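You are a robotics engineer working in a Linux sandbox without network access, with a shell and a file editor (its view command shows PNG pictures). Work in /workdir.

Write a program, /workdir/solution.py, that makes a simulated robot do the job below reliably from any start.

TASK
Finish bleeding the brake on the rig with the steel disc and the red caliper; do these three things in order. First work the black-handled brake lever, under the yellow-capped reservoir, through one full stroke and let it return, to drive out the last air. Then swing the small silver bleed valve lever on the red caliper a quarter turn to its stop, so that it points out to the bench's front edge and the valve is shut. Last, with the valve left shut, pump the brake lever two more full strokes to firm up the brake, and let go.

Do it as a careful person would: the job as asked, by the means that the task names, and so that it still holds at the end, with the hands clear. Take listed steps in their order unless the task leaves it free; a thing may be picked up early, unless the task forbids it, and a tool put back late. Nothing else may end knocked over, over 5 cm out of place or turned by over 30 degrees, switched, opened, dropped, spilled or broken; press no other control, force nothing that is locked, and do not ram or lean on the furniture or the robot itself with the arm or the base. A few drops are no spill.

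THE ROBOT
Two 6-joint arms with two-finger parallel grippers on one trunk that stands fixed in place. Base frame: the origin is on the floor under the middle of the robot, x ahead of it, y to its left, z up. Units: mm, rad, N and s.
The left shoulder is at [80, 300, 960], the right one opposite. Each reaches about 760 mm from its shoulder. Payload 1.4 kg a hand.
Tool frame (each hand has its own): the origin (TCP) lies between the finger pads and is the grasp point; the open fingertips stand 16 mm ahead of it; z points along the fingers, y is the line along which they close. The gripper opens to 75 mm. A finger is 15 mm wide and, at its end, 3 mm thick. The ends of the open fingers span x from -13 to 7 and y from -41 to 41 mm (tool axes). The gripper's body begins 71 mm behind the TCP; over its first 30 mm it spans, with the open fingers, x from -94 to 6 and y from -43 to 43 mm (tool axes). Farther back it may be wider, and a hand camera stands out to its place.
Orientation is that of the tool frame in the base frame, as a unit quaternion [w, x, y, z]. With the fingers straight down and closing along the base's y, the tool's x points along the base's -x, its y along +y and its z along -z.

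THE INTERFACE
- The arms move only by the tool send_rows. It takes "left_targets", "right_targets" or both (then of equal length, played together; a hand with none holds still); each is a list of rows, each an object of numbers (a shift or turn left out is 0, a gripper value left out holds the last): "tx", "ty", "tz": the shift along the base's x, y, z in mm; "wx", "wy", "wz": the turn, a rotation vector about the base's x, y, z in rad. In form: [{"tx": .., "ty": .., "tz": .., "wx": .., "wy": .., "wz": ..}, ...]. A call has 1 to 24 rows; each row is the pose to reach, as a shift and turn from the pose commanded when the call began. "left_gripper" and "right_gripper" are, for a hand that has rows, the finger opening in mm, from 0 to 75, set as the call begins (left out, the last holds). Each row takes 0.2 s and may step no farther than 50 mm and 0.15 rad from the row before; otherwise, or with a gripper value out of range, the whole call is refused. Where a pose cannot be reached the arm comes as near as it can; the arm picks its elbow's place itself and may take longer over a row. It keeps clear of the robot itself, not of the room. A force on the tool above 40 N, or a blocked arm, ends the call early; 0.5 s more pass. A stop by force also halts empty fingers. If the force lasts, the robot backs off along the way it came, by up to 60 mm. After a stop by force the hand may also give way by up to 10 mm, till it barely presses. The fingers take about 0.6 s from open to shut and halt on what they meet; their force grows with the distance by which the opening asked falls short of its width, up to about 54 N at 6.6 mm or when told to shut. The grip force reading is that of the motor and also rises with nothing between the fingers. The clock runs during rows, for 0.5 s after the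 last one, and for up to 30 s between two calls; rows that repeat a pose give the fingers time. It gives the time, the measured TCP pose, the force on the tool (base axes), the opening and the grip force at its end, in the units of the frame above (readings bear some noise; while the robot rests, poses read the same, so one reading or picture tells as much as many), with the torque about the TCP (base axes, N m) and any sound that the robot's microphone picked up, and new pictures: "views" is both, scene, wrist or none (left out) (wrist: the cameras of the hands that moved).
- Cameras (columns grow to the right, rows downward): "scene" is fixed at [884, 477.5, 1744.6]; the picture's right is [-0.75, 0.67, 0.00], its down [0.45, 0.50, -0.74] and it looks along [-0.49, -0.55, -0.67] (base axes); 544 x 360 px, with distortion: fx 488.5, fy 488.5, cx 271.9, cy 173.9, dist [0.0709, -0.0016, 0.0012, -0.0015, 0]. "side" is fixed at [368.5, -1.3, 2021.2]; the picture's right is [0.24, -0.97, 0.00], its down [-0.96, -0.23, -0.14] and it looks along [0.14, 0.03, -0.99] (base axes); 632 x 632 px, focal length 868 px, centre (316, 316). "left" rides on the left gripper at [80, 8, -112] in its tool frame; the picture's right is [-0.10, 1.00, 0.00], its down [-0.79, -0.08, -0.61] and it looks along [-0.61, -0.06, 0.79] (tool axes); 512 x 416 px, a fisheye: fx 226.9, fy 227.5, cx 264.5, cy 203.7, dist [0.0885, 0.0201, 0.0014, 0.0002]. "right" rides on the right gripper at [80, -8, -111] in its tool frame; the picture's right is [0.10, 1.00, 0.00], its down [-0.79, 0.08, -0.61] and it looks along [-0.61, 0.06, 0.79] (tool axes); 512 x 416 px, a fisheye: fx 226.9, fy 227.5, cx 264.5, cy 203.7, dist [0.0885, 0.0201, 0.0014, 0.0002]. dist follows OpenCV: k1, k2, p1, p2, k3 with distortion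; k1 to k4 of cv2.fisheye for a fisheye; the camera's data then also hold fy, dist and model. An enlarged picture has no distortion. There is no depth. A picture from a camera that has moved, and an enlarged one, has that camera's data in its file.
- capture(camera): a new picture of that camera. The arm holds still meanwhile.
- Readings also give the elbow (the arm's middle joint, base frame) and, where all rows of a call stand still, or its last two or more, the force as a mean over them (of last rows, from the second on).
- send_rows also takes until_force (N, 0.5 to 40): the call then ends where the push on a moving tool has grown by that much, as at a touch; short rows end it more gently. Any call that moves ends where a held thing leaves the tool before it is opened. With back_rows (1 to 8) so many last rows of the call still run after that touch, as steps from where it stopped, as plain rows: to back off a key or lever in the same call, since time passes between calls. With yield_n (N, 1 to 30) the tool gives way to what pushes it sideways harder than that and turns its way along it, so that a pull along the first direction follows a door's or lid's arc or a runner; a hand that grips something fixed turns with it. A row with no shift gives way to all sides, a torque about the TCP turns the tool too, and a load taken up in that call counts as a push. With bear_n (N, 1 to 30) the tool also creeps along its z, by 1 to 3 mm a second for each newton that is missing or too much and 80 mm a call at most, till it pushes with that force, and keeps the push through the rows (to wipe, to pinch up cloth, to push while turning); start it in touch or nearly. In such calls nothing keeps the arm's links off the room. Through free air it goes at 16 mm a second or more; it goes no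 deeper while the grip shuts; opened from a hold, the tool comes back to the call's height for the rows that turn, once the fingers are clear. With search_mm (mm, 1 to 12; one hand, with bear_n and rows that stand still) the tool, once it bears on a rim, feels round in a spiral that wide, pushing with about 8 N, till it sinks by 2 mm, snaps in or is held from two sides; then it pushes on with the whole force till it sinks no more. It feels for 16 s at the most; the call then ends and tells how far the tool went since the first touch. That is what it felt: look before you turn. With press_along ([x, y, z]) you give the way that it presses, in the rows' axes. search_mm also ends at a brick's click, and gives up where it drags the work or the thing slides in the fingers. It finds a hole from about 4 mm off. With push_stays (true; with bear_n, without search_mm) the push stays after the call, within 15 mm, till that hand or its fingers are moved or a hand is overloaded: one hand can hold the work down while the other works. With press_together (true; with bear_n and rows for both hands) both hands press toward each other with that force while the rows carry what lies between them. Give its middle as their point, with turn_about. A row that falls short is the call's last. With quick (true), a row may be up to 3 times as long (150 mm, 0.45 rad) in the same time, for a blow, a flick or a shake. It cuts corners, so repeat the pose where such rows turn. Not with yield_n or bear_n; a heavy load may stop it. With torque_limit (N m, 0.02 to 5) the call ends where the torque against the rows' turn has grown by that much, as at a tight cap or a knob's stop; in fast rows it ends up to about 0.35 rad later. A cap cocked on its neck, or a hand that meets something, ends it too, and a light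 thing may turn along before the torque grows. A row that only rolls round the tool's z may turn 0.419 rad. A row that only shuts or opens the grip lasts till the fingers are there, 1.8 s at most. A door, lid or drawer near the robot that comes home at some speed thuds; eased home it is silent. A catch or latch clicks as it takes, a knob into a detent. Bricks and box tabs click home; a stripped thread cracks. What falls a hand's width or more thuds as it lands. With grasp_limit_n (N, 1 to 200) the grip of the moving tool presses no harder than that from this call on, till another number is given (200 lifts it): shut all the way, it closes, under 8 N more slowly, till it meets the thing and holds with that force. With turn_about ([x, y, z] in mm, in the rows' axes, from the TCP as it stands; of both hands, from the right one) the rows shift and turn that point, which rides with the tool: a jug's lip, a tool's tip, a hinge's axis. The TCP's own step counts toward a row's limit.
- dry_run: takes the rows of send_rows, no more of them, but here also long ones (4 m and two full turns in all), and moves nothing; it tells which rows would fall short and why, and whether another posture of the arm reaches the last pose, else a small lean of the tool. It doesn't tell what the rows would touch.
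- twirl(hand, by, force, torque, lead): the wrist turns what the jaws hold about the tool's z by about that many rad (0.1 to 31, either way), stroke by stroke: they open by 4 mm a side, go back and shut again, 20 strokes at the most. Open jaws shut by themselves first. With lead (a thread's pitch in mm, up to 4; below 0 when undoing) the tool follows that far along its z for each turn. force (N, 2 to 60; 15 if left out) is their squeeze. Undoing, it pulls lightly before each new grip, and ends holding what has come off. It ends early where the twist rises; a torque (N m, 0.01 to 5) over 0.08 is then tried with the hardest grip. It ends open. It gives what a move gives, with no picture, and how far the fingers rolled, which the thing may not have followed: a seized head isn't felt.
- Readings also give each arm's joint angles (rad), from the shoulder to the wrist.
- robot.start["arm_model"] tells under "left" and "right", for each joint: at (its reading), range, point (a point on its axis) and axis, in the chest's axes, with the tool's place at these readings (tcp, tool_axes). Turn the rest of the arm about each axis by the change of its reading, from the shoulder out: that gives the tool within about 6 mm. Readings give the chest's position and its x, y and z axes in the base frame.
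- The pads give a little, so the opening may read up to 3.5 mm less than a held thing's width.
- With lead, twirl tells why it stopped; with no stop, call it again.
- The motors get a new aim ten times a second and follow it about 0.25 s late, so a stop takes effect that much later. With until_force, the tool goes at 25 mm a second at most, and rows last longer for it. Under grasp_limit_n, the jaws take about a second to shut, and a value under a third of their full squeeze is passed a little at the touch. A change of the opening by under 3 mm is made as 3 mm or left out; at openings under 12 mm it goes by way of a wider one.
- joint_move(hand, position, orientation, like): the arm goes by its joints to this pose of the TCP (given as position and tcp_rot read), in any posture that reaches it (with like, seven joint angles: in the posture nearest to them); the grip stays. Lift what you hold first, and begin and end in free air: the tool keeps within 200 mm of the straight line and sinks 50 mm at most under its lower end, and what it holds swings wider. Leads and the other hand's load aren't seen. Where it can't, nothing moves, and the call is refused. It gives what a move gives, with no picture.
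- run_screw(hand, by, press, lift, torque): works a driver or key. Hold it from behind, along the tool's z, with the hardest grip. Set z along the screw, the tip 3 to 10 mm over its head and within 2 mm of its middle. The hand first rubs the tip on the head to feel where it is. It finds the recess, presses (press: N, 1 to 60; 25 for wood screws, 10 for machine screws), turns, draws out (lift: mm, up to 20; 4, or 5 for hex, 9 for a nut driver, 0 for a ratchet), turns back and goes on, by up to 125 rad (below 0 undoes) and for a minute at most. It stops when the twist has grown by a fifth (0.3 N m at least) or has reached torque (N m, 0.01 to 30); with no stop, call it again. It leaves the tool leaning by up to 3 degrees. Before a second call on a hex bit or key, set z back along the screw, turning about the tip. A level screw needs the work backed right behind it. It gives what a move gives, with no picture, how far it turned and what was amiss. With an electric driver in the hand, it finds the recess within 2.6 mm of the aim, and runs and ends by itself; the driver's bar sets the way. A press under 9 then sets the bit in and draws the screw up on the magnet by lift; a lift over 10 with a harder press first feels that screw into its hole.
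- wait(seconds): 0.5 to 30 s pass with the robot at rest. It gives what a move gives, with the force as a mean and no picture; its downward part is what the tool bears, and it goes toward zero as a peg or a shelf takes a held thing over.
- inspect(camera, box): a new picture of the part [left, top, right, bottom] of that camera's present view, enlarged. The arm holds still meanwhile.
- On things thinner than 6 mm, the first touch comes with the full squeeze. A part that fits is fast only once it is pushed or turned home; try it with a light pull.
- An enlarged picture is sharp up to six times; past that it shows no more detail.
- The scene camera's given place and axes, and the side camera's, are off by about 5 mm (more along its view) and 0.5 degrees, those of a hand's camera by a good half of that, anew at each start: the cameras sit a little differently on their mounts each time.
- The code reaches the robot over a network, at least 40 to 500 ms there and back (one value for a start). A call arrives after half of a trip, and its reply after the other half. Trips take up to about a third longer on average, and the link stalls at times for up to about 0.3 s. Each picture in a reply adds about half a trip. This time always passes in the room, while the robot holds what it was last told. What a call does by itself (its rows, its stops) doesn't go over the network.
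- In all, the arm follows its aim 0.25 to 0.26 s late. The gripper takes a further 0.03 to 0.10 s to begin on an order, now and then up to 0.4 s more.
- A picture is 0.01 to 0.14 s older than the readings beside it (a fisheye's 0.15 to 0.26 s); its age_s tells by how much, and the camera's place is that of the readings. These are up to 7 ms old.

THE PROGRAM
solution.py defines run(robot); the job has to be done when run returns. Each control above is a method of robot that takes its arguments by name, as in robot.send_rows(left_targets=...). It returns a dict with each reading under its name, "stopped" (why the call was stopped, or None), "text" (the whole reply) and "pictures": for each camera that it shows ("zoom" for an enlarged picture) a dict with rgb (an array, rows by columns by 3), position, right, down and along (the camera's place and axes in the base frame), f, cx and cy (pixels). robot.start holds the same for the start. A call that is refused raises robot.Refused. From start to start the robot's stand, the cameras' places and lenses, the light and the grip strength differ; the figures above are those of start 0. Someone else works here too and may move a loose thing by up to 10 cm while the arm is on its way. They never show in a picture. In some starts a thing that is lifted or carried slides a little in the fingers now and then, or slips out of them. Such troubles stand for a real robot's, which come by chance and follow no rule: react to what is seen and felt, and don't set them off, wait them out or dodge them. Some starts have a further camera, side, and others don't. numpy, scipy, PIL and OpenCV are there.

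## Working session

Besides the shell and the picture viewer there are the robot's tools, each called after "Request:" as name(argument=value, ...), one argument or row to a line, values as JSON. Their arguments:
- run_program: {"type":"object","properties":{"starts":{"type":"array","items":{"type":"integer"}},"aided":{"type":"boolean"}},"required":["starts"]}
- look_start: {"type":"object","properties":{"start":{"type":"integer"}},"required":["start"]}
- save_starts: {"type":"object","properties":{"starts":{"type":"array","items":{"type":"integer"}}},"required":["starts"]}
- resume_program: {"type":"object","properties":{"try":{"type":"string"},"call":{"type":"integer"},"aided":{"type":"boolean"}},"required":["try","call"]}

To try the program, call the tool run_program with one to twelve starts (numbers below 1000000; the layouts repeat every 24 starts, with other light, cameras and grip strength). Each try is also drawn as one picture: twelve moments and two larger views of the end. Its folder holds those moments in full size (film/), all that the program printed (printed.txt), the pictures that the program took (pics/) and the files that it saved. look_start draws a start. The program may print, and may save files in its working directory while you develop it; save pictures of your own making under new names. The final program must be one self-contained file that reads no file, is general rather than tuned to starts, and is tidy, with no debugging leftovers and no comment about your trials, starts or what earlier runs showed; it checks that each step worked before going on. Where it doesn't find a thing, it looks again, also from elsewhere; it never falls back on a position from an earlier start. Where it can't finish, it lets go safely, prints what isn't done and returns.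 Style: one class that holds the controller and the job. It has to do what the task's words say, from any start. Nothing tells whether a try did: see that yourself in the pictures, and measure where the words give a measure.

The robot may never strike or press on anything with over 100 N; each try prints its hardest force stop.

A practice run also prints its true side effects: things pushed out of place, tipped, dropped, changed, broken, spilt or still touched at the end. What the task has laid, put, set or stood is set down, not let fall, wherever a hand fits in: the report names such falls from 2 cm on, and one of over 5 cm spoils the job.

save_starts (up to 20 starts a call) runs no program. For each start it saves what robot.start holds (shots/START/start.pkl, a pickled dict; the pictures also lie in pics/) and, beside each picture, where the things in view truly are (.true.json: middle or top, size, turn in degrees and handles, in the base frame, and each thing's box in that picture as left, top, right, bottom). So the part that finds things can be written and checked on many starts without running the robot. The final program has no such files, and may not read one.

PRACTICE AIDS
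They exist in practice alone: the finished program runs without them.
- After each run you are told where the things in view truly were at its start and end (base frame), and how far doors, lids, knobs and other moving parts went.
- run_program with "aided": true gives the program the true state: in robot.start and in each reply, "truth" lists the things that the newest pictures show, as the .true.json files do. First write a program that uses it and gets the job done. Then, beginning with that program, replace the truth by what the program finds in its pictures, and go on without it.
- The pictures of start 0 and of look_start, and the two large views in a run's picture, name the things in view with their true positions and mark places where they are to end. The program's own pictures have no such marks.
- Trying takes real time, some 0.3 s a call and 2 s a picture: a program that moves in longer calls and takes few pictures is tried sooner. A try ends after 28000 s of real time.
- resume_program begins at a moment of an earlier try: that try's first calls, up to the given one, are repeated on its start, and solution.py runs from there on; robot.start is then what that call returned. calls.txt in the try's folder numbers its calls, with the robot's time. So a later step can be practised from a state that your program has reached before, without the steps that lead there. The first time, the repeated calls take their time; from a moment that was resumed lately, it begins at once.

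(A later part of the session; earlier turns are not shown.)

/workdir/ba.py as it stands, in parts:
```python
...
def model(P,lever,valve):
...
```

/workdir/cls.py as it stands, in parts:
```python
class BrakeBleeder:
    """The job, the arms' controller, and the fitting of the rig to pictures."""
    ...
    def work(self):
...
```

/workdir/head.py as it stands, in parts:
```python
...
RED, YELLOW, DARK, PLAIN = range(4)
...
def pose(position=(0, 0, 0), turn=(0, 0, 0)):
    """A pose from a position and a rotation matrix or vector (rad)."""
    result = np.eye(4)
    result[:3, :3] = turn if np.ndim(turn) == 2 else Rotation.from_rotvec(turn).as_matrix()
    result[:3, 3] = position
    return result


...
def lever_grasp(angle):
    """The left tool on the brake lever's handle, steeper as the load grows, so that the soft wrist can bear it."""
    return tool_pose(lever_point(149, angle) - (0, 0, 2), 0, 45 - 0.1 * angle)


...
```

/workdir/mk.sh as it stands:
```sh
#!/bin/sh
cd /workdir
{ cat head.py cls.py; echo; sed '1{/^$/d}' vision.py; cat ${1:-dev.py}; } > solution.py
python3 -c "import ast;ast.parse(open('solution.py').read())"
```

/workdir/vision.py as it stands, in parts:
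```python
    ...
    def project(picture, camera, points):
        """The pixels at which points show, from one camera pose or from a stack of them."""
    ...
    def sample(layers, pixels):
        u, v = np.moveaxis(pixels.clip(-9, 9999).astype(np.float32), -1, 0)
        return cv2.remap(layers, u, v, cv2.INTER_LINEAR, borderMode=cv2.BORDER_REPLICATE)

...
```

```bash
cd /workdir && cat cls.py
```

```text
class BrakeBleeder:
    """The job, the arms' controller, and the fitting of the rig to pictures."""

    ATTEMPTS = 4
    OPENINGS = {"left": 75, "right": 62}
    VIEWS = {"left": tool_pose(LEVER_PIVOT + (-170, 0, 100), 0, 48),
             "right": tool_pose((-110, -100, 70), 30, 65)}
    MOST_FORCE = 35.0
    MOST_LEAD = 133.0           # of the aim ahead of a pushing tool
    FREE_LEAD = np.array([15, 15, 15, 0.05, 0.05, 0.05])    # and ahead of a tool in free air
    STIFFNESS = [80e3] * 4 + [10e3] * 3                     # of the joints, in N mm per rad
    GIVE = 4.5                  # of a pushing tool, roughly, in mm per N
    SURE_MATCH = 0.68           # ends the search for a better fit
    LEAST_MATCH = 0.56          # below this a fit is not believed
    HEADINGS = Rotation.from_euler("z", np.arange(-48, 49, 3)[:, None], degrees=True).as_matrix()

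    def __init__(self, robot):
        self.robot = robot
        self.state = dict(robot.start)
        self.random = np.random.default_rng(0)
        self.aim = {hand: self.reading(hand) for hand in SIDES}     # the pose last commanded
        self.error = {hand: np.zeros(6) for hand in SIDES}          # from a tool's true pose to its reading
        self.rig = None                                             # the rig's pose in the base frame
        self.valve = 0.0                                            # how far the valve has been swung
        self.lead = 0.0                                             # of the aim ahead of the pushing tool

    # The job

    def work(self):
        steps = [("find the rig", self.find_rig),
                 ("work the brake lever through one stroke", lambda: self.pump(1)),
                 ("shut the bleed valve", self.shut_valve),
                 ("pump the brake lever twice more", lambda: self.pump(2))]
        try:
            while steps:
                steps[0][1]()
                steps.pop(0)
            print("The brake is bled and its valve is shut.")
        except (RuntimeError, self.robot.Refused) as trouble:
            print(f"Not done: {'; '.join(name for name, _ in steps)} ({trouble}).")

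    def find_rig(self):
        """Seek the rig with the fixed cameras, then with the raised hands' cameras too."""
        fixed = [name for name in ("side", "scene") if name in self.robot.start["pictures"]]
        found = any(self.sight(self.robot.start["pictures"][name]) for name in fixed)
        for hand, side in SIDES.items():
            self.travel(hand, tool_pose((380, 300 * side, 980), 0, 10), tool_pose((370, 300 * side, 1100), 0, 45))
            self.park(hand)
        for inward, hand in itertools.product((20, 35, 0, -20), SIDES):
            if not found:
                self.park(hand, inward)
                found = any(self.sight(self.capture(name)) for name in [hand] + fixed)
        if not found:
            raise RuntimeError("no camera shows the rig")

    def pump(self, strokes):
        """Work the brake lever through so many full strokes, and see it back at rest."""
        self.survey("left", rig_parts(valve=self.valve))
        for _ in range(self.ATTEMPTS):
            try:
                held = self.take("left", lever_grasp(0), 35, LEVER_WIDTH)
                while held and strokes:
                    full, held = self.stroke()
                    strokes -= full
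            finally:
                self.let_go("left", 35)
            if self.seen_angle("lever", self.survey("left", rig_parts(None, self.valve))) > 3:
                raise RuntimeError("the brake lever does not return")
            if not strokes:
                return self.park("left")
        raise RuntimeError("the brake lever does not go through its stroke")

    def stroke(self):
        """Press the held brake lever and lead it back. Tell whether it got to its stop, and is held at rest."""
        rest, height, error = self.aim["left"], self.reading("left")[2, 3], self.error["left"]
        start, held, self.lead = self.felt_angle("left"), True, 0.0
        while held and self.felt_angle("left") - start < LEVER_TRAVEL - 3:
            held = self.push("left", lever_grasp, 10, 5)
        angles, stalled = [0.0, 0.0], False
        while held and not stalled:
            held = self.push("left", lever_grasp, 7, 2)
            view = self.look("left", rig_parts(None, self.valve))
            angles.append(self.seen_angle("lever", view) if view else self.felt_angle("left") - start)
            stalled = angles[-1] > LEVER_TRAVEL - 1 and angles[-1] - angles[-3] < 0.6
        self.error["left"] = error
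        self.move("left", [pose((0, 0, 6)) @ rest], 8)
        full = max(angles) > LEVER_TRAVEL - 1.5
        return full, full and self.holds("left", LEVER_WIDTH) and self.reading("left")[2, 3] > height - 5

    def shut_valve(self):
        """Swing the valve lever to its stop, and see that it points to the bench's front edge."""
        self.valve = self.seen_angle("valve", self.survey("right", rig_parts(valve=None)))
        for _ in range(self.ATTEMPTS):
            try:
                stalled = self.take("right", valve_grasp(self.valve), 50, VALVE_WIDTH) and self.swing()
            finally:
                self.let_go("right", 55)
            self.valve = self.seen_angle("valve", self.survey("right", rig_parts(valve=None)))
            if self.valve > VALVE_TRAVEL - (5 if stalled else 1.5):
                return self.park("right")
        raise RuntimeError("the valve lever does not reach its stop")

    def swing(self):
        """Lead the held valve lever round. Tell whether it stalled where its stop is."""
        angles, self.lead = [self.felt_angle("right")] * 2, 0.0
        while angles[-1] < VALVE_TRAVEL + 25:
            near = angles[-1] > VALVE_TRAVEL - 8
            held = self.push("right", valve_grasp, *((7, 2) if near else (10, 5)))
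            angles.append(self.felt_angle("right"))
            stalled = near and angles[-1] - angles[-3] < 2
            if stalled or not held:
                return stalled
        return False

    # Handling a lever

    def take(self, hand, grasp, standoff, width):
        """Come to a handle by sight and shut the fingers. Tell whether they hold it."""
        before, parts = grasp @ pose((0, 0, -standoff)), rig_parts(valve=self.valve)
        self.travel(hand, self.target(hand, before), opening=self.OPENINGS[hand])
        self.look(hand, parts)
        self.settle(hand, before, 4)
        self.settle(hand, grasp, 4)
        self.look(hand, parts)
        self.settle(hand, grasp, 2)
        self.move(hand, [self.aim[hand]] * 4, opening=0)
        return self.holds(hand, width)

    def holds(self, hand, width):
        return self.state[hand + "_finger_gap"] > width - 4

    def felt_angle(self, hand):
        """The angle of a hand's lever, as the tool's place tells it."""
        x, y, z = self.place(hand)[:3, 3]
        if hand == "left":
            return LEVER_SLOPE - np.degrees(np.arctan2(z - LEVER_PIVOT[2], LEVER_PIVOT[0] - x))
        return np.degrees(np.arctan2(-x, -y))

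    def push(self, hand, grasp, step, row):
        """Push a held lever a step along its arc. Tell whether the hand holds it still and can push on.

        The valve is led round by the fingers. The brake lever is hard enough to bend the whole arm, so
        the aim allows for that, and a part of the push goes along the fingers to spare the wrist.
        """
        angle, start = self.felt_angle(hand), self.reading(hand)
        here, ahead = self.target(hand, grasp(angle)), self.target(hand, grasp(angle + step / 2))
        way = unit(offset(here, ahead)[:3])
        self.lead += step
        if grasp is valve_grasp:
            aim = pose(here[:3, 3] + self.lead * way, ahead[:3, :3])
        else:
            aim = self.bend(hand, self.lead / self.GIVE * unit(way + 0.15 * here[:3, 2])) @ here
        if not self.move(hand, [aim], row):
            return False
        self.lead -= offset(start, self.reading(hand))[:3] @ way
        return (self.holds(hand, VALVE_WIDTH) and self.lead < self.MOST_LEAD
                and np.linalg.norm(self.state[hand + "_wrist_force"]) < self.MOST_FORCE)

    def let_go(self, hand, standoff):
        """Stop pushing, open the fingers and draw straight back."""
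        self.move(hand, [self.reading(hand)], 10)
        self.move(hand, [self.aim[hand]] * 3, opening=self.OPENINGS[hand])
        self.aim[hand] = self.reading(hand)
        self.move(hand, [self.aim[hand] @ pose((0, 0, -standoff))], 15)

    # The arms

    def reading(self, hand):
        """A tool's pose in the base frame, as the motors tell it."""
        turn = Rotation.from_quat(np.roll(self.state[hand + "_tcp_rot"], -1))
        return pose(self.state[hand + "_position"], turn.as_matrix())

    def place(self, hand):
        """A tool's true pose in the rig's frame."""
        return np.linalg.inv(self.rig) @ moved(self.reading(hand), -self.error[hand])

    def target(self, hand, place):
        """What a tool reads when it truly has this pose in the rig's frame."""
        return moved(self.rig @ place, self.error[hand])

    def bend(self, hand, force):
        """The move from a tool's pose to the aim at which the soft joints push with a force."""
        model, tool = self.robot.start["arm_model"][hand], self.state[hand + "_position"]
        turns = np.subtract(self.state[hand + "_joint angles"], model["at"])
        link = bent = pose(self.state["chest position"], np.transpose(self.state["chest axes"]))
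        for turn, point, axis, stiffness in zip(turns, np.array(model["point"]), np.array(model["axis"]), self.STIFFNESS):
            torque = np.cross(tool - (link @ pose(point))[:3, 3], force) @ link[:3, :3] @ axis
            link = link @ pose(point, axis * turn) @ pose(-point)
            bent = bent @ pose(point, axis * (turn + torque / stiffness)) @ pose(-point)
        return bent @ np.linalg.inv(link)

    def move(self, hand, aims, row=30.0, opening=None):
        """Command a hand through poses, in rows no longer than given. Tell whether nothing stopped it."""
        path = [self.aim[hand]]
        for aim in aims:
            start, way = path[-1], offset(path[-1], aim)
            count = int(max(np.linalg.norm(way[:3]) / row, np.linalg.norm(way[3:]) / 0.12)) + 1
            path += [moved(start, way * (index + 1) / count) for index in range(count)]
        grip = {} if opening is None else {hand + "_gripper": opening}
        for first in range(1, len(path), 24):
            part = path[first:first + 24]
            rows = [dict(zip(ROW_KEYS, offset(self.aim[hand], aim).tolist())) for aim in part]
            self.state.update(self.robot.send_rows(**{hand + "_targets": rows}, **grip))
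            if self.state["stopped"]:
                self.aim[hand] = self.reading(hand)
                return False
            self.aim[hand] = part[-1]
        return True

    def travel(self, hand, *aims, opening=None):
        """Move through free air."""
        if not self.move(hand, aims, opening=opening):
            raise RuntimeError(f"the {hand} arm was stopped on its way")

    def settle(self, hand, place, tolerance):
        """Bring a tool to a pose in the rig's frame, aiming past it by what the joints' friction holds back."""
        target = self.target(hand, place)
        for _ in range(8):
            if abs(offset(self.reading(hand), target)[:3]).max() < tolerance:
                break
            lead = offset(self.reading(hand), self.aim[hand]).clip(-self.FREE_LEAD, self.FREE_LEAD)
            if not self.move(hand, [moved(target, lead)], 12):
                break

    def park(self, hand, inward=20):
        """Hold a hand high before the trunk and clear of the bench, with its camera toward the bench."""
        self.travel(hand, tool_pose((380, 280 * SIDES[hand], 1200), -inward * SIDES[hand], 60))

    # Seeing

    def capture(self, camera):
        """A picture taken once the arms have come to rest."""
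        self.state.update(self.robot.wait(seconds=0.5))
        return self.robot.capture(camera=camera)["pictures"][camera]

    def sight(self, picture):
        """Seek the rig anywhere in a picture. Tell whether it was found."""
        picture = self.prepare(picture)
        camera, match = self.best_fit(picture, self.by_cap(picture), rig_parts())
        if match >= self.LEAST_MATCH:
            rig = picture["pose"] @ np.linalg.inv(camera)
            self.rig = pose(rig[:3, 3], (0, 0, np.arctan2(rig[1, 0], rig[0, 0])))
        return match >= self.LEAST_MATCH

    def look(self, hand, parts, anywhere=False):
        """Learn from its camera where a hand truly is. Give the picture and the camera's pose, or None."""
        picture = self.prepare(self.capture(hand))
        mount = np.linalg.inv(self.reading(hand)) @ picture["pose"]
        guesses = [self.place(hand) @ mount]
        guesses += self.by_colour(picture, guesses[0], parts, self.place(hand)[:3, 3])
        camera, match = self.best_fit(picture, guesses + (self.by_cap(picture) if anywhere else []), parts)
        if match < self.LEAST_MATCH:
            return None
        self.error[hand] = offset(self.rig @ camera @ np.linalg.inv(mount), self.reading(hand))
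        return picture, camera

    def survey(self, hand, parts):
        """Look at the whole rig from before a hand's lever, and from other places if it does not show."""
        for shift in [(0, 0, 0), (-30, 0, 20), (-50, 40, 40), (-50, -40, 40), (-90, 0, 30)]:
            self.travel(hand, self.target(hand, pose(shift) @ self.VIEWS[hand]))
            view = self.look(hand, parts, anywhere=any(shift))
            if view:
                return view
        raise RuntimeError(f"the {hand} hand's camera does not show the rig")

    def seen_angle(self, name, view):
        """The angle of the "lever" or the "valve" at which its handle's outline lies best on edges."""
        travel = LEVER_TRAVEL if name == "lever" else VALVE_TRAVEL
        angles, scores = np.linspace(-0.08, 1.08, 110) * travel, []
        for angle in angles:
            outline = self.outline(*view, rig_parts(**{"valve": self.valve, name: angle}), 2.0)
            handle = [values[outline[3] == name + " handle"] for values in outline]
            scores.append(self.support(*view, handle))
        return float(angles[np.argmax(scores)])
```

```bash
cd /workdir && cat vision.py; cat dev.py
```

```text
    # Fitting solids to a picture

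    @staticmethod
    def prepare(picture):
        """Add the camera's pose, and maps of tone and of how red, yellow and dark each pixel is."""
        rgb = cv2.GaussianBlur(picture["rgb"].astype(np.float32), (0, 0), 0.8)
        red, green, blue = rgb.transpose(2, 0, 1)
        total = red + green + blue + 30
        colours = np.dstack([((red - np.maximum(green, blue)) / total - 0.15) / 0.2,
                             ((np.minimum(red, green) - blue) / np.sqrt(total) - 2.2) / 1.8,
                             (280 - total) / 160]).clip(0, 1)
        axes = np.array([picture["right"], picture["down"], picture["along"]]).T
        return dict(picture, colours=colours, tone=16 * np.sqrt(rgb + 8),
                    pose=pose(picture["position"], Rotation.from_matrix(axes).as_matrix()))

    @staticmethod
    def project(picture, camera, points):
        """The pixels at which points show, from one camera pose or from a stack of them."""
        x, y, z = np.moveaxis((points - camera[..., None, :3, 3]) @ camera[..., :3, :3], -1, 0)
        k = picture.get("dist")
        if picture.get("model") == "fisheye":
            side = np.hypot(x, y) + 1e-9
            angle = np.arctan2(side, z)
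            scale = angle * np.polyval([*k[3::-1], 1], angle ** 2) / side
            u, v = x * scale, y * scale
        else:
            u, v = x / np.maximum(z, 1e-3), y / np.maximum(z, 1e-3)
            if k is not None:
                square = np.minimum(u * u + v * v, 4)
                scale = np.polyval([k[4], k[1], k[0], 1], square) + 2 * (k[2] * v + k[3] * u)
                u, v = u * scale + k[3] * square, v * scale + k[2] * square
        return np.stack([picture["cx"] + picture["f"] * u,
                         picture["cy"] + picture.get("fy", picture["f"]) * v], -1)

    @staticmethod
    def sample(layers, pixels):
        u, v = np.moveaxis(pixels.clip(-9, 9999).astype(np.float32), -1, 0)
        return cv2.remap(layers, u, v, cv2.INTER_LINEAR, borderMode=cv2.BORDER_REPLICATE)

    def outline(self, picture, camera, parts, spacing=4.0):
        """Points on the parts' visible outlines, with their tangents, colours and parts' names."""
        eye = np.r_[camera[:3, 3], 1]
        found = []
        for name, (solid, colour) in parts.items():
            front = solid.equations @ eye > 0
            faces, corners = np.nonzero(front[:, None] & ~front[solid.neighbors])
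            start, end = (solid.points[solid.simplices[faces, (corners + i) % 3]] for i in (1, 2))
            span = self.project(picture, camera, end) - self.project(picture, camera, start)
            lengths = np.linalg.norm(span, axis=1).clip(1e-3, 600)
            along = np.arange(spacing / 2, lengths.sum(), spacing)
            edge = np.searchsorted(lengths.cumsum(), along)
            back = (lengths.cumsum()[edge] - along) / lengths[edge]
            points = end[edge] + (start - end)[edge] * back[:, None]
            tangents = unit(end - start)[edge]
            inside = solid.points.mean(0)
            tangents *= np.sign(np.sum(np.cross(points - inside, tangents) * (points - eye[:3]), 1))[:, None]
            found.append((points, tangents, np.full(len(edge), colour), np.full(len(edge), name)))
        points, tangents, colours, names = map(np.concatenate, zip(*found))
        pixels = self.project(picture, camera, points)
        seen = np.all((pixels > 3) & (pixels < np.array(picture["rgb"].shape[1::-1]) - 4), 1)
        for name, (solid, _) in parts.items():
            near = solid.equations @ eye + 0.3
            far = points @ solid.equations[:, :3].T + solid.equations[:, 3] + 0.3
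            crossing = near / (near - far + 1e-12)
            enters = np.where(near > far, crossing, 0).max(1)
            leaves = np.where(near < far, crossing, 1).min(1)
            seen &= (enters >= np.minimum(leaves, 1)) | (names == name)
        return points[seen], tangents[seen], colours[seen], names[seen]

    def edges(self, picture, camera, outline, reach):
        """For each outline point: its outward normal, the way along it to an edge, the edge's weight."""
        points, tangents, colours, _ = outline
        pixels = self.project(picture, camera, points)
        sideways = unit(self.project(picture, camera, points + tangents) - pixels)
        normals = sideways[:, ::-1] * (1, -1)
        count = int(5 * reach) + 6
        steps = np.arange(-count, count + 1) / 2
        lines = pixels[:, None] + steps[:, None] * normals[:, None]
        tone = sum(self.sample(picture["tone"], lines + side * sideways[:, None]) for side in (-1.2, 0, 1.2)) / 3
        slope = np.linalg.norm(np.gradient(tone, axis=1) * 2, axis=2)
        rows = np.arange(len(points))
        colour = self.sample(picture["colours"], lines)[rows, :, np.minimum(colours, DARK)]
        fitting = np.where(colours[:, None] == PLAIN, 1, (0.3 + 3 * (colour[:, :-6] - colour[:, 6:])).clip(0.1, 1))
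        before, here, after = slope[:, 2:-4], slope[:, 3:-3], slope[:, 4:-2]
        strength = (here >= after) * (here > before) * fitting * here / (here + 12)
        best = np.argmax(strength * np.exp(-0.5 * (steps[3:-3] / reach) ** 2), 1)
        peak = 0.25 * (before - after) / np.minimum(before - 2 * here + after, -1e-6)
        return normals, steps[3:-3][best] + peak[rows, best].clip(-0.5, 0.5), strength[rows, best] ** 2

    def match(self, picture, camera, outline):
        """The share of an outline that lies on edges."""
        if len(outline[0]) < 10:
            return 0.0
        _, distance, weight = self.edges(picture, camera, outline, 1.5)
        return float(np.mean((abs(distance) < 1) & (weight > 0.06)))

    def support(self, picture, camera, outline):
        """How strong and how near the edges along an outline are."""
        if len(outline[0]) < 10:
            return 0.0
        _, distance, weight = self.edges(picture, camera, outline, 2.0)
        return float(np.mean(np.sqrt(weight) * np.exp(-0.56 * distance ** 2)))

    def align(self, picture, camera, parts, reaches=(8, 5, 3, 2, 1.2), freedom=(10, 10, 10, 0.05, 0.05, 0.05)):
        """Move the camera till the outline lies on edges, sought within ever fewer pixels."""
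        nudges = np.diag([0.2, 0.2, 0.2, 0.001, 0.001, 0.001])
        for reach in reaches:
            outline = self.outline(picture, camera, parts)
            if len(outline[0]) < 30:
                return camera, 0.0
            for _ in range(3):
                normals, distance, weight = self.edges(picture, camera, outline, reach)
                weight = weight / (reach * (1 + (distance / (0.7 * reach)) ** 2)) ** 2
                nudged = np.array([moved(camera, nudge) for nudge in nudges])
                shifts = self.project(picture, nudged, outline[0]) - self.project(picture, camera, outline[0])
                effect = np.sum(shifts * normals, 2) / nudges.diagonal()[:, None]
                system = (effect * weight) @ effect.T + np.diag(1 / np.square(freedom))
                camera = moved(camera, np.linalg.solve(system, effect @ (weight * distance)))
        return camera, self.match(picture, camera, outline)

    def by_colour(self, picture, camera, parts, centre):
        """Turn the camera about a centre, and shift it, till the coloured parts lie on their colours."""
        points, _, colours, names = self.outline(picture, camera, parts, 1.0)
        probes = []
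        for name in set(names[colours != PLAIN]):
            rim, (solid, colour) = self.random.choice(points[names == name], 24), parts[name]
            middle, weight = solid.points.mean(0), 0.4 if colour == DARK else 1.0
            probes += [(middle + 0.75 * (rim - middle), colour, weight),
                       (middle + 1.25 * (rim - middle), colour, -0.6 * weight)]
        probes.sort(key=lambda probe: probe[0].sum())
        mean, spread = np.zeros(6), np.diag(np.square([9, 9, 9, 0.06, 0.06, 0.06]))
        for _ in range(4 if probes else 0):
            tries = self.random.multivariate_normal(mean, spread, 600)
            turns = Rotation.from_rotvec(tries[:, 3:]).as_matrix()
            cameras = np.tile(np.eye(4), (len(tries), 1, 1))
            cameras[:, :3, :3] = turns @ camera[:3, :3]
            cameras[:, :3, 3] = centre + tries[:, :3] + turns @ (camera[:3, 3] - centre)
            score = sum(weight * self.sample(picture["colours"], self.project(picture, cameras, rim))[..., colour].mean(1)
                        for rim, colour, weight in probes)
            best = np.argsort(-score)[:25]
            mean, spread = tries[best].mean(0), 1.5 * np.cov(tries[best].T)
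        return list(cameras[best[:3]]) if probes else []

    def by_cap(self, picture):
        """Camera poses beside the rig that would put its cap on a yellow patch and its caliper on red."""
        grid = np.linspace(-1, 1, 401)
        x, y = (axis.ravel() for axis in np.meshgrid(grid, grid))
        rays = unit(np.c_[2 * x, 2 * y, 1 - x * x - y * y])
        rays = rays[rays[:, 2] > 0.25]
        ray_pixels = self.project(picture, np.eye(4), rays)
        parts = rig_parts()
        probes = [(solid.points.mean(0) + 0.5 * (solid.points[::5] - solid.points.mean(0)), colour)
                  for solid, colour in parts.values() if colour in (RED, DARK)]
        guesses = []
        for level in (0.15, 0.5, 0.95):
            mask = (picture["colours"][..., YELLOW] > level).astype(np.uint8)
            for patch in cv2.findContours(mask, cv2.RETR_EXTERNAL, cv2.CHAIN_APPROX_NONE)[0]:
                middle, sides, _ = cv2.minAreaRect(patch)
                if min(sides) < 3 or not 8 < max(sides) < 200:
                    continue
                ray = picture["pose"][:3, :3] @ rays[np.argmin(np.sum((ray_pixels - middle) ** 2, 1))]
                distance = CAP_WIDTH * picture["f"] / (max(sides) + 1)
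                cameras = []
                for factor, turn in itertools.product(np.geomspace(0.8, 1.35, 12), self.HEADINGS):
                    cap = picture["position"] + ray * distance * factor
                    cameras.append(pose(CAP_CENTRE - turn @ cap, turn) @ picture["pose"])
                cameras = np.array(cameras)
                score = sum((3 if colour == RED else 0.5)
                            * self.sample(picture["colours"], self.project(picture, cameras, points))[..., colour].mean(1)
                            for points, colour in probes)
                guesses.append((score.max(), cameras[score.argmax()]))
        return [camera for _, camera in sorted(guesses, key=lambda guess: -guess[0])[:8]]

    def best_fit(self, picture, cameras, parts):
        """The best fit, and its match, that the camera poses or random leaps from their fits lead to."""
        fits = [self.align(picture, camera, parts) for camera in cameras]
        for leap in range(40 if fits else 0):
            fits.sort(key=lambda fit: -fit[1])
            if fits[0][1] > self.SURE_MATCH and leap >= 6:
                break
            camera = fits[0 if leap % 2 else self.random.integers(min(len(fits), 4))][0]
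            centre = parts[self.random.choice(["cap", "caliper"])][0].points.mean(0)
            turn = Rotation.from_rotvec(self.random.normal(0, (0.02, 0.02, 0.06))).as_matrix()
            away = turn @ (camera[:3, 3] - centre) * self.random.lognormal(0, 0.06)
            fits.append(self.align(picture, pose(centre + away, turn @ camera[:3, :3]), parts))
        return max(fits, key=lambda fit: fit[1], default=(None, 0.0))


import pickle
np.set_printoptions(precision=1,suppress=True,linewidth=220)
DROP=()
class Dev(BrakeBleeder):
    def __init__(s,robot):
        s.log=open('log.txt','w'); s.D=[]; s.T={}; s.P=[]
        for k in DROP: robot.start['pictures'].pop(k,None)
        super().__init__(robot); s.tr()
    def p(s,*a): print('t%.0f'%s.state['time_s'],*a,file=s.log,flush=True)
    def tr(s):
        for t in s.state.get('truth',[]): s.T[t['name']]=t
        return 'L %s V %s G %s'%tuple(s.T.get(n,{}).get('now') for n in ('brake lever','bleed valve lever','brake bleeding rig gauge needle'))
    def push(s,h,*a):
        r=super().push(h,*a)
        s.p(' push',h,r,'%.1f'%s.felt_angle(h),'F',np.array(s.state[h+'_wrist_force']),'E %.0f'%s.lead,'tilt %.0f'%np.degrees(np.arccos(-s.place(h)[2,2])),'lag',offset(s.aim[h],s.reading(h))*[1,1,1,57.3,57.3,57.3],'pl',s.place(h)[:3,3],'gap',s.state[h+'_finger_gap'],s.tr()); return r
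    def move(s,h,aims,row=30.,opening=None):
        for k in list(s.state):
            if 'reach' in k or k=='heard': del s.state[k]
        r=super().move(h,aims,row,opening)
        s.P.append((h,s.aim[h],s.reading(h),s.state[h+'_joint angles'],s.state[h+'_wrist_force'],s.state[h+'_torque'],s.state[h+'_finger_gap'],s.tr()))
        for k in s.state:
            if 'reach' in k or k=='heard' or (k=='stopped' and s.state[k]): s.p('  !!',k,s.state[k])
        return r
    def best_fit(s,p,*a):
        r=super().best_fit(p,*a); s.q=r[1]; s.pic=({k:v for k,v in p.items() if k not in('tone','colours')},r[0]); return r
    def look(s,h,parts,anywhere=False):
        r=super().look(h,parts,anywhere); s.p('look',h,'%.2f'%s.q,bool(r),'err',s.error[h]*[1,1,1,57.3,57.3,57.3],'pl',s.place(h)[:3,3],s.tr())
        s.D.append((h,*s.pic,s.q,s.tr(),s.reading(h),s.state[h+'_finger_gap'],s.place(h)))
        return r
    def settle(s,h,pl,tol):
        t=s.state['time_s']; super().settle(h,pl,tol); s.p('settle',offset(pl,s.place(h))*[1,1,1,57.3,57.3,57.3],'%.1fs'%(s.state['time_s']-t),s.tr())
    def take(s,h,*a):
        r=super().take(h,*a); s.p('take',h,r,s.state[h+'_finger_gap'],s.state[h+'_gripper_force'],s.place(h)[:3,3],s.tr()); return r
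    def stroke(s):
        r=super().stroke(); s.p('stroke',r,s.place('left')[:3,3],np.array(s.state['left_wrist_force']),s.tr()); return r
    def swing(s):
        r=super().swing(); s.p('swing',r,s.tr()); return r
    def let_go(s,h,*a):
        super().let_go(h,*a); s.p('let go',s.tr())
    def seen_angle(s,n,*a):
        r=super().seen_angle(n,*a); s.p('seen',n,'%.1f'%r,s.tr()); return r
    def sight(s,p):
        r=super().sight(p); s.p('sight',r,'%.2f'%s.q,None if s.rig is None else offset(np.eye(4),s.rig)*[1,1,1,57.3,57.3,57.3]); return r
def run(robot):
    d=Dev(robot)
    try: d.work()
    finally: pickle.dump(d.D,open('looks.pkl','wb')); pickle.dump(d.P,open('moves.pkl','wb'))
```

```bash
cd /workdir && python3 - <<'E'
s=open('head.py').read()
s=s.replace('"""The left tool on the brake lever\'s handle, steeper as the load grows, so that the soft wrist can bear it."""','"""The left tool on the brake lever\'s handle, steep enough for the soft wrist to bear the load."""')
open('head.py','w').write(s)
s=open('cls.py').read()
s=s.replace('''        link = bent = pose(self.state["chest position"], np.transpose(self.state["chest axes"]))
        for turn, point, axis, stiffness in zip(turns, np.array(model["point"]), np.array(model["axis"]), self.STIFFNESS):
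''','''        joints = zip(turns, np.array(model["point"]), np.array(model["axis"]), self.STIFFNESS)
        link = bent = pose(self.state["chest position"], np.transpose(self.state["chest axes"]))
        for turn, point, axis, stiffness in joints:
''')
open('cls.py','w').write(s)
s=open('vision.py').read()
s=s.replace('''    def outline(self''','''    def colour_share(self, picture, cameras, points, colour):
        """For each camera pose, how much of a colour shows at the points."""
        return self.sample(picture["colours"], self.project(picture, cameras, points))[..., colour].mean(1)

    def outline(self''')
s=s.replace('''            score = sum(weight * self.sample(picture["colours"], self.project(picture, cameras, rim))[..., colour].mean(1)
                        for rim, colour, weight in probes)
''','''            score = sum(weight * self.colour_share(picture, cameras, rim, colour) for rim, colour, weight in probes)
''')
s=s.replace('''                score = sum((3 if colour == RED else 0.5)
                            * self.sample(picture["colours"], self.project(picture, cameras, points))[..., colour].mean(1)
                            for points, colour in probes)
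''','''                score = sum((3 if colour == RED else 0.5) * self.colour_share(picture, cameras, points, colour)
                            for points, colour in probes)
''')
open('vision.py','w').write(s)
open('fin.py','w').write('''

def run(robot):
    BrakeBleeder(robot).work()
''')
E
./mk.sh fin.py; awk 'length>120{print FILENAME": "FNR": "length}' solution.py; wc -l solution.py; python3 -m pyflakes solution.py 2>&1 | head; python3 -m pycodestyle --max-line-length=120 solution.py 2>&1 | head; grep -n -B4 -A3 "^class \|# Fitting solids\|^def run" solution.py
```

```text
585 solution.py
python3.13: No module named pyflakes
python3.13: No module named pycodestyle
114-        parts["valve handle"] = rod(valve_point(34.4, valve), valve_point(85.4, valve), VALVE_WIDTH / 2), PLAIN
115-    return parts
116-
117-
118:class BrakeBleeder:
119-    """The job, the arms' controller, and the fitting of the rig to pictures."""
120-
121-    ATTEMPTS = 4
--
390-            handle = [values[outline[3] == name + " handle"] for values in outline]
391-            scores.append(self.support(*view, handle))
392-        return float(angles[np.argmax(scores)])
393-
394:    # Fitting solids to a picture
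395-
396-    @staticmethod
397-    def prepare(picture):
--
580-            fits.append(self.align(picture, pose(centre + away, turn @ camera[:3, :3]), parts))
581-        return max(fits, key=lambda fit: fit[1], default=(None, 0.0))
582-
583-
584:def run(robot):
585-    BrakeBleeder(robot).work()
```

Request:
run_program(
  starts=[100,101,102,103,104,105],
  aided=false,
)

```text
start 100: the program ran to its end; ended at 255 s after 163 calls; force stops 0; side effects: none; picture: runs/018_start100/film.png
truly, at the start (base frame, mm): brake lever middle [544.0, 65.0, 1066.0], turned to -0.0 degrees (shut 0.0, open 22.0); bleed valve lever middle [650.0, -208.0, 1090.0], turned to 90.0 degrees (shut 0.0, open 90.0); sleeved wire middle [480.0, 250.0, 863.0], turned 90.0 degrees; tarnished points cover middle [530.0, 330.0, 873.0], turned 90.0 degrees; locating dowel middle [570.0, -470.0, 894.0], slid to 0.0 (shut 0.0, open 10.0); crankcase cover middle [570.0, -470.0, 875.0], turned 90.0 degrees; brake fluid cup middle [650.0, 170.0, 895.0], turned 90.0 degrees; bolt middle [606.0, 511.0, 866.0], turned -147.0 degrees; cordless heat gun middle [689.0, 328.0, 890.0], turned 90.0 degrees; brake bleeding rig gauge needle middle [627.0, -73.0, 913.0], turned to -0.0 degrees (shut 0.0, open 270.0); drill drawer middle [600.0, 500.0, 724.0], slid to 0.0 (shut 0.0, open 340.0); rubber mallet middle [750.0, -460.0, 889.0], turned 90.0 degrees; polishing mop middle [650.0, 511.0, 1040.0], turned to 0.0 degrees (shut 0.0, open 360.0); heat gun switch middle [762.0, 290.0, 943.0], turned to -0.0 degrees (shut 0.0, open 56.0); polisher switch middle [567.0, 700.0, 898.0], turned to -0.0 degrees (shut 0.0, open 56.0); brake fluid reservoir middle [685.0, 15.0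, 1085.0], slid to -0.0 (shut 0.0, open 0.0)
truly, at the end (base frame, mm): brake lever middle [544.0, 65.0, 1066.0], turned to -0.0 degrees (shut 0.0, open 22.0); bleed valve lever middle [612.0, -170.0, 1090.0], turned to 0.0 degrees (shut 0.0, open 90.0); sleeved wire middle [480.0, 250.0, 863.0], turned 90.0 degrees; tarnished points cover middle [530.0, 330.0, 873.0], turned 90.0 degrees; polishing mop middle [650.0, 511.0, 1040.0], turned to 0.0 degrees (shut 0.0, open 360.0); locating dowel middle [570.0, -470.0, 894.0], slid to 0.0 (shut 0.0, open 10.0); brake fluid reservoir cap middle [685.0, 15.0, 1120.0], turned 90.0 degrees; brake fluid reservoir middle [685.0, 15.0, 1085.0], slid to -0.0 (shut 0.0, open 0.0); brake fluid cup middle [650.0, 170.0, 895.0], turned 90.0 degrees; crankcase cover middle [570.0, -470.0, 875.0], turned 90.0 degrees; brake bleeding rig gauge needle middle [627.0, -73.0, 913.0], turned to 0.5 degrees (shut 0.0, open 270.0); air box lid middle [632.0, -635.0, 1201.0], turned to -0.0 degrees (shut 0.0, open 100.0); cordless heat gun middle [689.0, 328.0, 890.0], turned 90.0 degrees
truly, parts that move: brake lever turns from 0 (shut) to 22 (open) degrees: -0 at the start, -0 to 22 on the way, -0 at the end; bleed valve lever turns from 0 (shut) to 90 (open) degrees: 90 at the start, -0 to 90 on the way, 0 at the end; locating dowel slides from 0 (shut) to 10 (open) mm: 0 at the start, 0 to 0 on the way, 0 at the end; brake bleeding rig gauge needle turns from 0 (shut) to 270 (open) degrees: -0 at the start, -0 to 93 on the way, 0.5 at the end; drill drawer slides from 0 (shut) to 340 (open) mm: 0 at the start, 0 to 0 on the way, 0 at the end; polishing mop turns from 0 (shut) to 360 (open) degrees: 0 at the start, 0 to 0 on the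 way, 0 at the end; heat gun switch turns from 0 (shut) to 56 (open) degrees: -0 at the start, -0 to -0 on the way, -0 at the end; polisher switch turns from 0 (shut) to 56 (open) degrees: -0 at the start, -0 to -0 on the way, -0 at the end
The brake is bled and its valve is shut.

start 101: the program ran to its end; ended at 233 s after 151 calls; force stops 0; side effects: none; picture: runs/018_start101/film.png
truly, at the start (base frame, mm): brake lever middle [544.0, 115.0, 1066.0], turned to -0.0 degrees (shut 0.0, open 22.0); bleed valve lever middle [650.0, -158.0, 1090.0], turned to 90.0 degrees (shut 0.0, open 90.0); sleeved wire middle [480.0, 300.0, 863.0], turned 90.0 degrees; tarnished points cover middle [530.0, 380.0, 873.0], turned 90.0 degrees; locating dowel middle [570.0, -420.0, 894.0], slid to 0.0 (shut 0.0, open 10.0); crankcase cover middle [570.0, -420.0, 875.0], turned 90.0 degrees; brake fluid cup middle [650.0, 220.0, 895.0], turned 90.0 degrees; cordless heat gun middle [689.0, 378.0, 890.0], turned 90.0 degrees; bolt middle [606.0, 561.0, 866.0], turned -147.0 degrees; rubber mallet middle [750.0, -410.0, 889.0], turned 90.0 degrees; drill drawer middle [600.0, 550.0, 724.0], slid to 0.0 (shut 0.0, open 340.0); brake bleeding rig gauge needle middle [627.0, -23.0, 913.0], turned to -0.0 degrees (shut 0.0, open 270.0); heat gun switch middle [762.0, 340.0, 943.0], turned to -0.0 degrees (shut 0.0, open 56.0); polishing mop middle [650.0, 561.0, 1040.0], turned to 0.0 degrees (shut 0.0, open 360.0); brake fluid reservoir middle [685.0, 65.0, 1085.0], slid to -0.0 (shut 0.0, open 0.0); brake fluid reservoir cap middle [685.0, 65.0, 1120.0], turned 90.0 degrees
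truly, at the end (base frame, mm): brake lever middle [544.0, 115.0, 1066.0], turned to -0.0 degrees (shut 0.0, open 22.0); bleed valve lever middle [612.0, -120.0, 1090.0], turned to -0.0 degrees (shut 0.0, open 90.0); sleeved wire middle [480.0, 300.0, 863.0], turned 90.0 degrees; tarnished points cover middle [530.0, 380.0, 873.0], turned 90.0 degrees; locating dowel middle [570.0, -420.0, 894.0], slid to 0.0 (shut 0.0, open 10.0); brake fluid reservoir cap middle [685.0, 65.0, 1120.0], turned 90.0 degrees; brake fluid reservoir middle [685.0, 65.0, 1085.0], slid to -0.0 (shut 0.0, open 0.0); crankcase cover middle [570.0, -420.0, 875.0], turned 90.0 degrees; air box lid middle [632.0, -585.0, 1201.0], turned to -0.0 degrees (shut 0.0, open 100.0); brake fluid cup middle [650.0, 220.0, 895.0], turned 90.0 degrees; polishing mop middle [650.0, 561.0, 1040.0], turned to 0.0 degrees (shut 0.0, open 360.0); brake bleeding rig gauge needle middle [627.0, -23.0, 913.0], turned to 0.5 degrees (shut 0.0, open 270.0); cordless heat gun middle [689.0, 378.0, 890.0], turned 90.0 degrees
truly, parts that move: brake lever turns from 0 (shut) to 22 (open) degrees: -0 at the start, -0 to 22 on the way, -0 at the end; bleed valve lever turns from 0 (shut) to 90 (open) degrees: 90 at the start, -0 to 90 on the way, -0 at the end; locating dowel slides from 0 (shut) to 10 (open) mm: 0 at the start, 0 to 0 on the way, 0 at the end; drill drawer slides from 0 (shut) to 340 (open) mm: 0 at the start, 0 to 0 on the way, 0 at the end; brake bleeding rig gauge needle turns from 0 (shut) to 270 (open) degrees: -0 at the start, -0 to 93.4 on the way, 0.5 at the end; heat gun switch turns from 0 (shut) to 56 (open) degrees: -0 at the start, -0 to -0 on the way, -0 at the end; polishing mop turns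 from 0 (shut) to 360 (open) degrees: 0 at the start, 0 to 0 on the way, 0 at the end; brake fluid reservoir slides from 0 (shut) to 0 (open) mm: -0 at the start, -0 to -0 on the way, -0 at the end
The brake is bled and its valve is shut.

start 102: the program ran to its end; ended at 205 s after 145 calls; force stops 0; side effects: none; picture: runs/018_start102/film.png
truly, at the start (base frame, mm): brake lever middle [544.0, 165.0, 1066.0], turned to -0.0 degrees (shut 0.0, open 22.0); bleed valve lever middle [650.0, -108.0, 1090.0], turned to 90.0 degrees (shut 0.0, open 90.0); sleeved wire middle [480.0, 350.0, 863.0], turned 90.0 degrees; tarnished points cover middle [530.0, 430.0, 873.0], turned 90.0 degrees; crankcase cover middle [570.0, -370.0, 875.0], turned 90.0 degrees; locating dowel middle [570.0, -370.0, 894.0], slid to 0.0 (shut 0.0, open 10.0); brake fluid cup middle [650.0, 270.0, 895.0], turned 90.0 degrees; cordless heat gun middle [689.0, 428.0, 890.0], turned 90.0 degrees; rubber mallet middle [750.0, -360.0, 889.0], turned 90.0 degrees; brake bleeding rig gauge needle middle [627.0, 27.0, 913.0], turned to -0.0 degrees (shut 0.0, open 270.0); bolt middle [606.0, 611.0, 866.0], turned -147.0 degrees; heat gun switch middle [762.0, 390.0, 943.0], turned to -0.0 degrees (shut 0.0, open 56.0); drill drawer middle [600.0, 600.0, 724.0], slid to 0.0 (shut 0.0, open 340.0); brake fluid reservoir middle [685.0, 115.0, 1085.0], slid to -0.0 (shut 0.0, open 0.0); brake fluid reservoir cap middle [685.0, 115.0, 1120.0], turned 90.0 degrees; polishing mop middle [650.0, 611.0, 1040.0], turned to 0.0 degrees (shut 0.0, open 360.0)
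truly, at the end (base frame, mm): brake lever middle [544.0, 165.0, 1066.0], turned to -0.0 degrees (shut 0.0, open 22.0); bleed valve lever middle [612.0, -70.0, 1090.0], turned to 0.0 degrees (shut 0.0, open 90.0); brake fluid reservoir cap middle [685.0, 115.0, 1120.0], turned 90.0 degrees; sleeved wire middle [480.0, 350.0, 863.0], turned 90.0 degrees; air box lid middle [632.0, -535.0, 1201.0], turned to -0.0 degrees (shut 0.0, open 100.0); brake fluid reservoir middle [685.0, 115.0, 1085.0], slid to -0.0 (shut 0.0, open 0.0); locating dowel middle [570.0, -370.0, 894.0], slid to 0.0 (shut 0.0, open 10.0); crankcase cover middle [570.0, -370.0, 875.0], turned 90.0 degrees; tarnished points cover middle [530.0, 430.0, 873.0], turned 90.0 degrees; brake fluid cup middle [650.0, 270.0, 895.0], turned 90.0 degrees; engine throttle middle [611.0, -630.0, 1168.0], turned to -0.0 degrees (shut 0.0, open 56.0)
truly, parts that move: brake lever turns from 0 (shut) to 22 (open) degrees: -0 at the start, -0 to 22 on the way, -0 at the end; bleed valve lever turns from 0 (shut) to 90 (open) degrees: 90 at the start, -0 to 90 on the way, 0 at the end; locating dowel slides from 0 (shut) to 10 (open) mm: 0 at the start, 0 to 0 on the way, 0 at the end; brake bleeding rig gauge needle turns from 0 (shut) to 270 (open) degrees: -0 at the start, -0 to 93.3 on the way, 0.5 at the end; heat gun switch turns from 0 (shut) to 56 (open) degrees: -0 at the start, -0 to -0 on the way, -0 at the end; drill drawer slides from 0 (shut) to 340 (open) mm: 0 at the start, 0 to 0 on the way, 0 at the end; brake fluid reservoir slides from 0 (shut) to 0 (open) mm: -0 at the start, -0 to -0 on the way, -0 at the end; polishing mop turns from 0 (shut) to 360 (open) degrees: 0 at the start, 0 to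 0 on the way, 0 at the end
The brake is bled and its valve is shut.

start 103: the program ran to its end; ended at 229 s after 162 calls; force stops 0; side effects: none; picture: runs/018_start103/film.png
truly, at the start (base frame, mm): brake lever middle [544.0, 65.0, 1066.0], turned to -0.0 degrees (shut 0.0, open 22.0); bleed valve lever middle [650.0, -208.0, 1090.0], turned to 90.0 degrees (shut 0.0, open 90.0); sleeved wire middle [480.0, 250.0, 863.0], turned 90.0 degrees; tarnished points cover middle [530.0, 330.0, 873.0], turned 90.0 degrees; locating dowel middle [570.0, -470.0, 894.0], slid to 0.0 (shut 0.0, open 10.0); crankcase cover middle [570.0, -470.0, 875.0], turned 90.0 degrees; brake fluid cup middle [650.0, 170.0, 895.0], turned 90.0 degrees; bolt middle [606.0, 511.0, 866.0], turned -147.0 degrees; cordless heat gun middle [689.0, 328.0, 890.0], turned 90.0 degrees; brake bleeding rig gauge needle middle [627.0, -73.0, 913.0], turned to -0.0 degrees (shut 0.0, open 270.0); drill drawer middle [600.0, 500.0, 724.0], slid to 0.0 (shut 0.0, open 340.0); rubber mallet middle [750.0, -460.0, 889.0], turned 90.0 degrees; polishing mop middle [650.0, 511.0, 1040.0], turned to 0.0 degrees (shut 0.0, open 360.0); heat gun switch middle [762.0, 290.0, 943.0], turned to -0.0 degrees (shut 0.0, open 56.0); polisher switch middle [567.0, 700.0, 898.0], turned to -0.0 degrees (shut 0.0, open 56.0)
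truly, at the end (base frame, mm): brake lever middle [544.0, 65.0, 1066.0], turned to -0.0 degrees (shut 0.0, open 22.0); bleed valve lever middle [612.0, -170.0, 1090.0], turned to -0.0 degrees (shut 0.0, open 90.0); sleeved wire middle [480.0, 250.0, 863.0], turned 90.0 degrees; tarnished points cover middle [530.0, 330.0, 873.0], turned 90.0 degrees; polishing mop middle [650.0, 511.0, 1040.0], turned to 0.0 degrees (shut 0.0, open 360.0); locating dowel middle [570.0, -470.0, 894.0], slid to 0.0 (shut 0.0, open 10.0); brake fluid reservoir cap middle [685.0, 15.0, 1120.0], turned 90.0 degrees; crankcase cover middle [570.0, -470.0, 875.0], turned 90.0 degrees; brake fluid reservoir middle [685.0, 15.0, 1085.0], slid to -0.0 (shut 0.0, open 0.0); brake fluid cup middle [650.0, 170.0, 895.0], turned 90.0 degrees; brake bleeding rig gauge needle middle [627.0, -73.0, 913.0], turned to 0.5 degrees (shut 0.0, open 270.0); air box lid middle [632.0, -635.0, 1201.0], turned to -0.0 degrees (shut 0.0, open 100.0)
truly, parts that move: brake lever turns from 0 (shut) to 22 (open) degrees: -0 at the start, -0 to 22 on the way, -0 at the end; bleed valve lever turns from 0 (shut) to 90 (open) degrees: 90 at the start, -0 to 90 on the way, -0 at the end; locating dowel slides from 0 (shut) to 10 (open) mm: 0 at the start, 0 to 0 on the way, 0 at the end; brake bleeding rig gauge needle turns from 0 (shut) to 270 (open) degrees: -0 at the start, -0 to 93 on the way, 0.5 at the end; drill drawer slides from 0 (shut) to 340 (open) mm: 0 at the start, 0 to 0 on the way, 0 at the end; polishing mop turns from 0 (shut) to 360 (open) degrees: 0 at the start, 0 to 0 on the way, 0 at the end; heat gun switch turns from 0 (shut) to 56 (open) degrees: -0 at the start, -0 to -0 on the way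, -0 at the end; polisher switch turns from 0 (shut) to 56 (open) degrees: -0 at the start, -0 to -0 on the way, -0 at the end
The brake is bled and its valve is shut.

start 104: the program ran to its end; ended at 274 s after 169 calls; force stops 0; side effects: none; picture: runs/018_start104/film.png
truly, at the start (base frame, mm): brake lever middle [544.0, 115.0, 1066.0], turned to -0.0 degrees (shut 0.0, open 22.0); bleed valve lever middle [650.0, -158.0, 1090.0], turned to 90.0 degrees (shut 0.0, open 90.0); sleeved wire middle [480.0, 300.0, 863.0], turned 90.0 degrees; tarnished points cover middle [530.0, 380.0, 873.0], turned 90.0 degrees; crankcase cover middle [570.0, -420.0, 875.0], turned 90.0 degrees; brake fluid cup middle [650.0, 220.0, 895.0], turned 90.0 degrees; cordless heat gun middle [689.0, 378.0, 890.0], turned 90.0 degrees; bolt middle [606.0, 561.0, 866.0], turned -147.0 degrees; rubber mallet middle [750.0, -410.0, 889.0], turned 90.0 degrees; drill drawer middle [600.0, 550.0, 724.0], slid to 0.0 (shut 0.0, open 340.0); brake bleeding rig gauge needle middle [627.0, -23.0, 913.0], turned to -0.0 degrees (shut 0.0, open 270.0); heat gun switch middle [762.0, 340.0, 943.0], turned to -0.0 degrees (shut 0.0, open 56.0); polishing mop middle [650.0, 561.0, 1040.0], turned to 0.0 degrees (shut 0.0, open 360.0); brake fluid reservoir middle [685.0, 65.0, 1085.0], slid to -0.0 (shut 0.0, open 0.0); brake fluid reservoir cap middle [685.0, 65.0, 1120.0], turned 90.0 degrees
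truly, at the end (base frame, mm): brake lever middle [544.0, 115.0, 1066.0], turned to -0.0 degrees (shut 0.0, open 22.0); bleed valve lever middle [612.0, -120.0, 1090.0], turned to 0.0 degrees (shut 0.0, open 90.0); sleeved wire middle [480.0, 300.0, 863.0], turned 90.0 degrees; tarnished points cover middle [530.0, 380.0, 873.0], turned 90.0 degrees; brake fluid reservoir cap middle [685.0, 65.0, 1120.0], turned 90.0 degrees; locating dowel middle [570.0, -420.0, 894.0], slid to 0.0 (shut 0.0, open 10.0); brake fluid reservoir middle [685.0, 65.0, 1085.0], slid to -0.0 (shut 0.0, open 0.0); air box lid middle [632.0, -585.0, 1201.0], turned to -0.0 degrees (shut 0.0, open 100.0); crankcase cover middle [570.0, -420.0, 875.0], turned 90.0 degrees; brake fluid cup middle [650.0, 220.0, 895.0], turned 90.0 degrees; polishing mop middle [650.0, 561.0, 1040.0], turned to 0.0 degrees (shut 0.0, open 360.0)
truly, parts that move: brake lever turns from 0 (shut) to 22 (open) degrees: -0 at the start, -0 to 22 on the way, -0 at the end; bleed valve lever turns from 0 (shut) to 90 (open) degrees: 90 at the start, -0 to 90 on the way, 0 at the end; drill drawer slides from 0 (shut) to 340 (open) mm: 0 at the start, 0 to 0 on the way, 0 at the end; brake bleeding rig gauge needle turns from 0 (shut) to 270 (open) degrees: -0 at the start, -0 to 93.5 on the way, 0.5 at the end; heat gun switch turns from 0 (shut) to 56 (open) degrees: -0 at the start, -0 to -0 on the way, -0 at the end; polishing mop turns from 0 (shut) to 360 (open) degrees: 0 at the start, 0 to 0 on the way, 0 at the end; brake fluid reservoir slides from 0 (shut) to 0 (open) mm: -0 at the start, -0 to -0 on the way, -0 at the end; air box lid turns from 0 (shut) to 100 (open) degrees: -0 at the start, -0 to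 -0 on the way, -0 at the end
The brake is bled and its valve is shut.

start 105: the program ran to its end; ended at 335 s after 186 calls; force stops 0; side effects: none; picture: runs/018_start105/film.png
truly, at the start (base frame, mm): brake lever middle [544.0, 165.0, 1066.0], turned to -0.0 degrees (shut 0.0, open 22.0); bleed valve lever middle [650.0, -108.0, 1090.0], turned to 90.0 degrees (shut 0.0, open 90.0); sleeved wire middle [480.0, 350.0, 863.0], turned 90.0 degrees; tarnished points cover middle [530.0, 430.0, 873.0], turned 90.0 degrees; crankcase cover middle [570.0, -370.0, 875.0], turned 90.0 degrees; locating dowel middle [570.0, -370.0, 894.0], slid to 0.0 (shut 0.0, open 10.0); brake fluid cup middle [650.0, 270.0, 895.0], turned 90.0 degrees; cordless heat gun middle [689.0, 428.0, 890.0], turned 90.0 degrees; rubber mallet middle [750.0, -360.0, 889.0], turned 90.0 degrees; brake bleeding rig gauge needle middle [627.0, 27.0, 913.0], turned to -0.0 degrees (shut 0.0, open 270.0); bolt middle [606.0, 611.0, 866.0], turned -147.0 degrees; heat gun switch middle [762.0, 390.0, 943.0], turned to -0.0 degrees (shut 0.0, open 56.0); drill drawer middle [600.0, 600.0, 724.0], slid to 0.0 (shut 0.0, open 340.0); brake fluid reservoir middle [685.0, 115.0, 1085.0], slid to -0.0 (shut 0.0, open 0.0); brake fluid reservoir cap middle [685.0, 115.0, 1120.0], turned 90.0 degrees; polishing mop middle [650.0, 611.0, 1040.0], turned to 0.0 degrees (shut 0.0, open 360.0)
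truly, at the end (base frame, mm): brake lever middle [544.0, 165.0, 1066.0], turned to -0.0 degrees (shut 0.0, open 22.0); bleed valve lever middle [612.0, -70.0, 1090.0], turned to 0.0 degrees (shut 0.0, open 90.0); brake fluid reservoir cap middle [685.0, 115.0, 1120.0], turned 90.0 degrees; sleeved wire middle [480.0, 350.0, 863.0], turned 90.0 degrees; air box lid middle [632.0, -535.0, 1201.0], turned to -0.0 degrees (shut 0.0, open 100.0); brake fluid reservoir middle [685.0, 115.0, 1085.0], slid to -0.0 (shut 0.0, open 0.0); locating dowel middle [570.0, -370.0, 894.0], slid to 0.0 (shut 0.0, open 10.0); tarnished points cover middle [530.0, 430.0, 873.0], turned 90.0 degrees; crankcase cover middle [570.0, -370.0, 875.0], turned 90.0 degrees; brake fluid cup middle [650.0, 270.0, 895.0], turned 90.0 degrees; engine throttle middle [611.0, -630.0, 1168.0], turned to -0.0 degrees (shut 0.0, open 56.0)
truly, parts that move: brake lever turns from 0 (shut) to 22 (open) degrees: -0 at the start, -0 to 22 on the way, -0 at the end; bleed valve lever turns from 0 (shut) to 90 (open) degrees: 90 at the start, -0 to 90 on the way, 0 at the end; locating dowel slides from 0 (shut) to 10 (open) mm: 0 at the start, 0 to 0 on the way, 0 at the end; brake bleeding rig gauge needle turns from 0 (shut) to 270 (open) degrees: -0 at the start, -0 to 93.2 on the way, 0.5 at the end; heat gun switch turns from 0 (shut) to 56 (open) degrees: -0 at the start, -0 to -0 on the way, -0 at the end; drill drawer slides from 0 (shut) to 340 (open) mm: 0 at the start, 0 to 0 on the way, 0 at the end; brake fluid reservoir slides from 0 (shut) to 0 (open) mm: -0 at the start, -0 to -0 on the way, -0 at the end; polishing mop turns from 0 (shut) to 360 (open) degrees: 0 at the start, 0 to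 0 on the way, 0 at the end
The brake is bled and its valve is shut.
```

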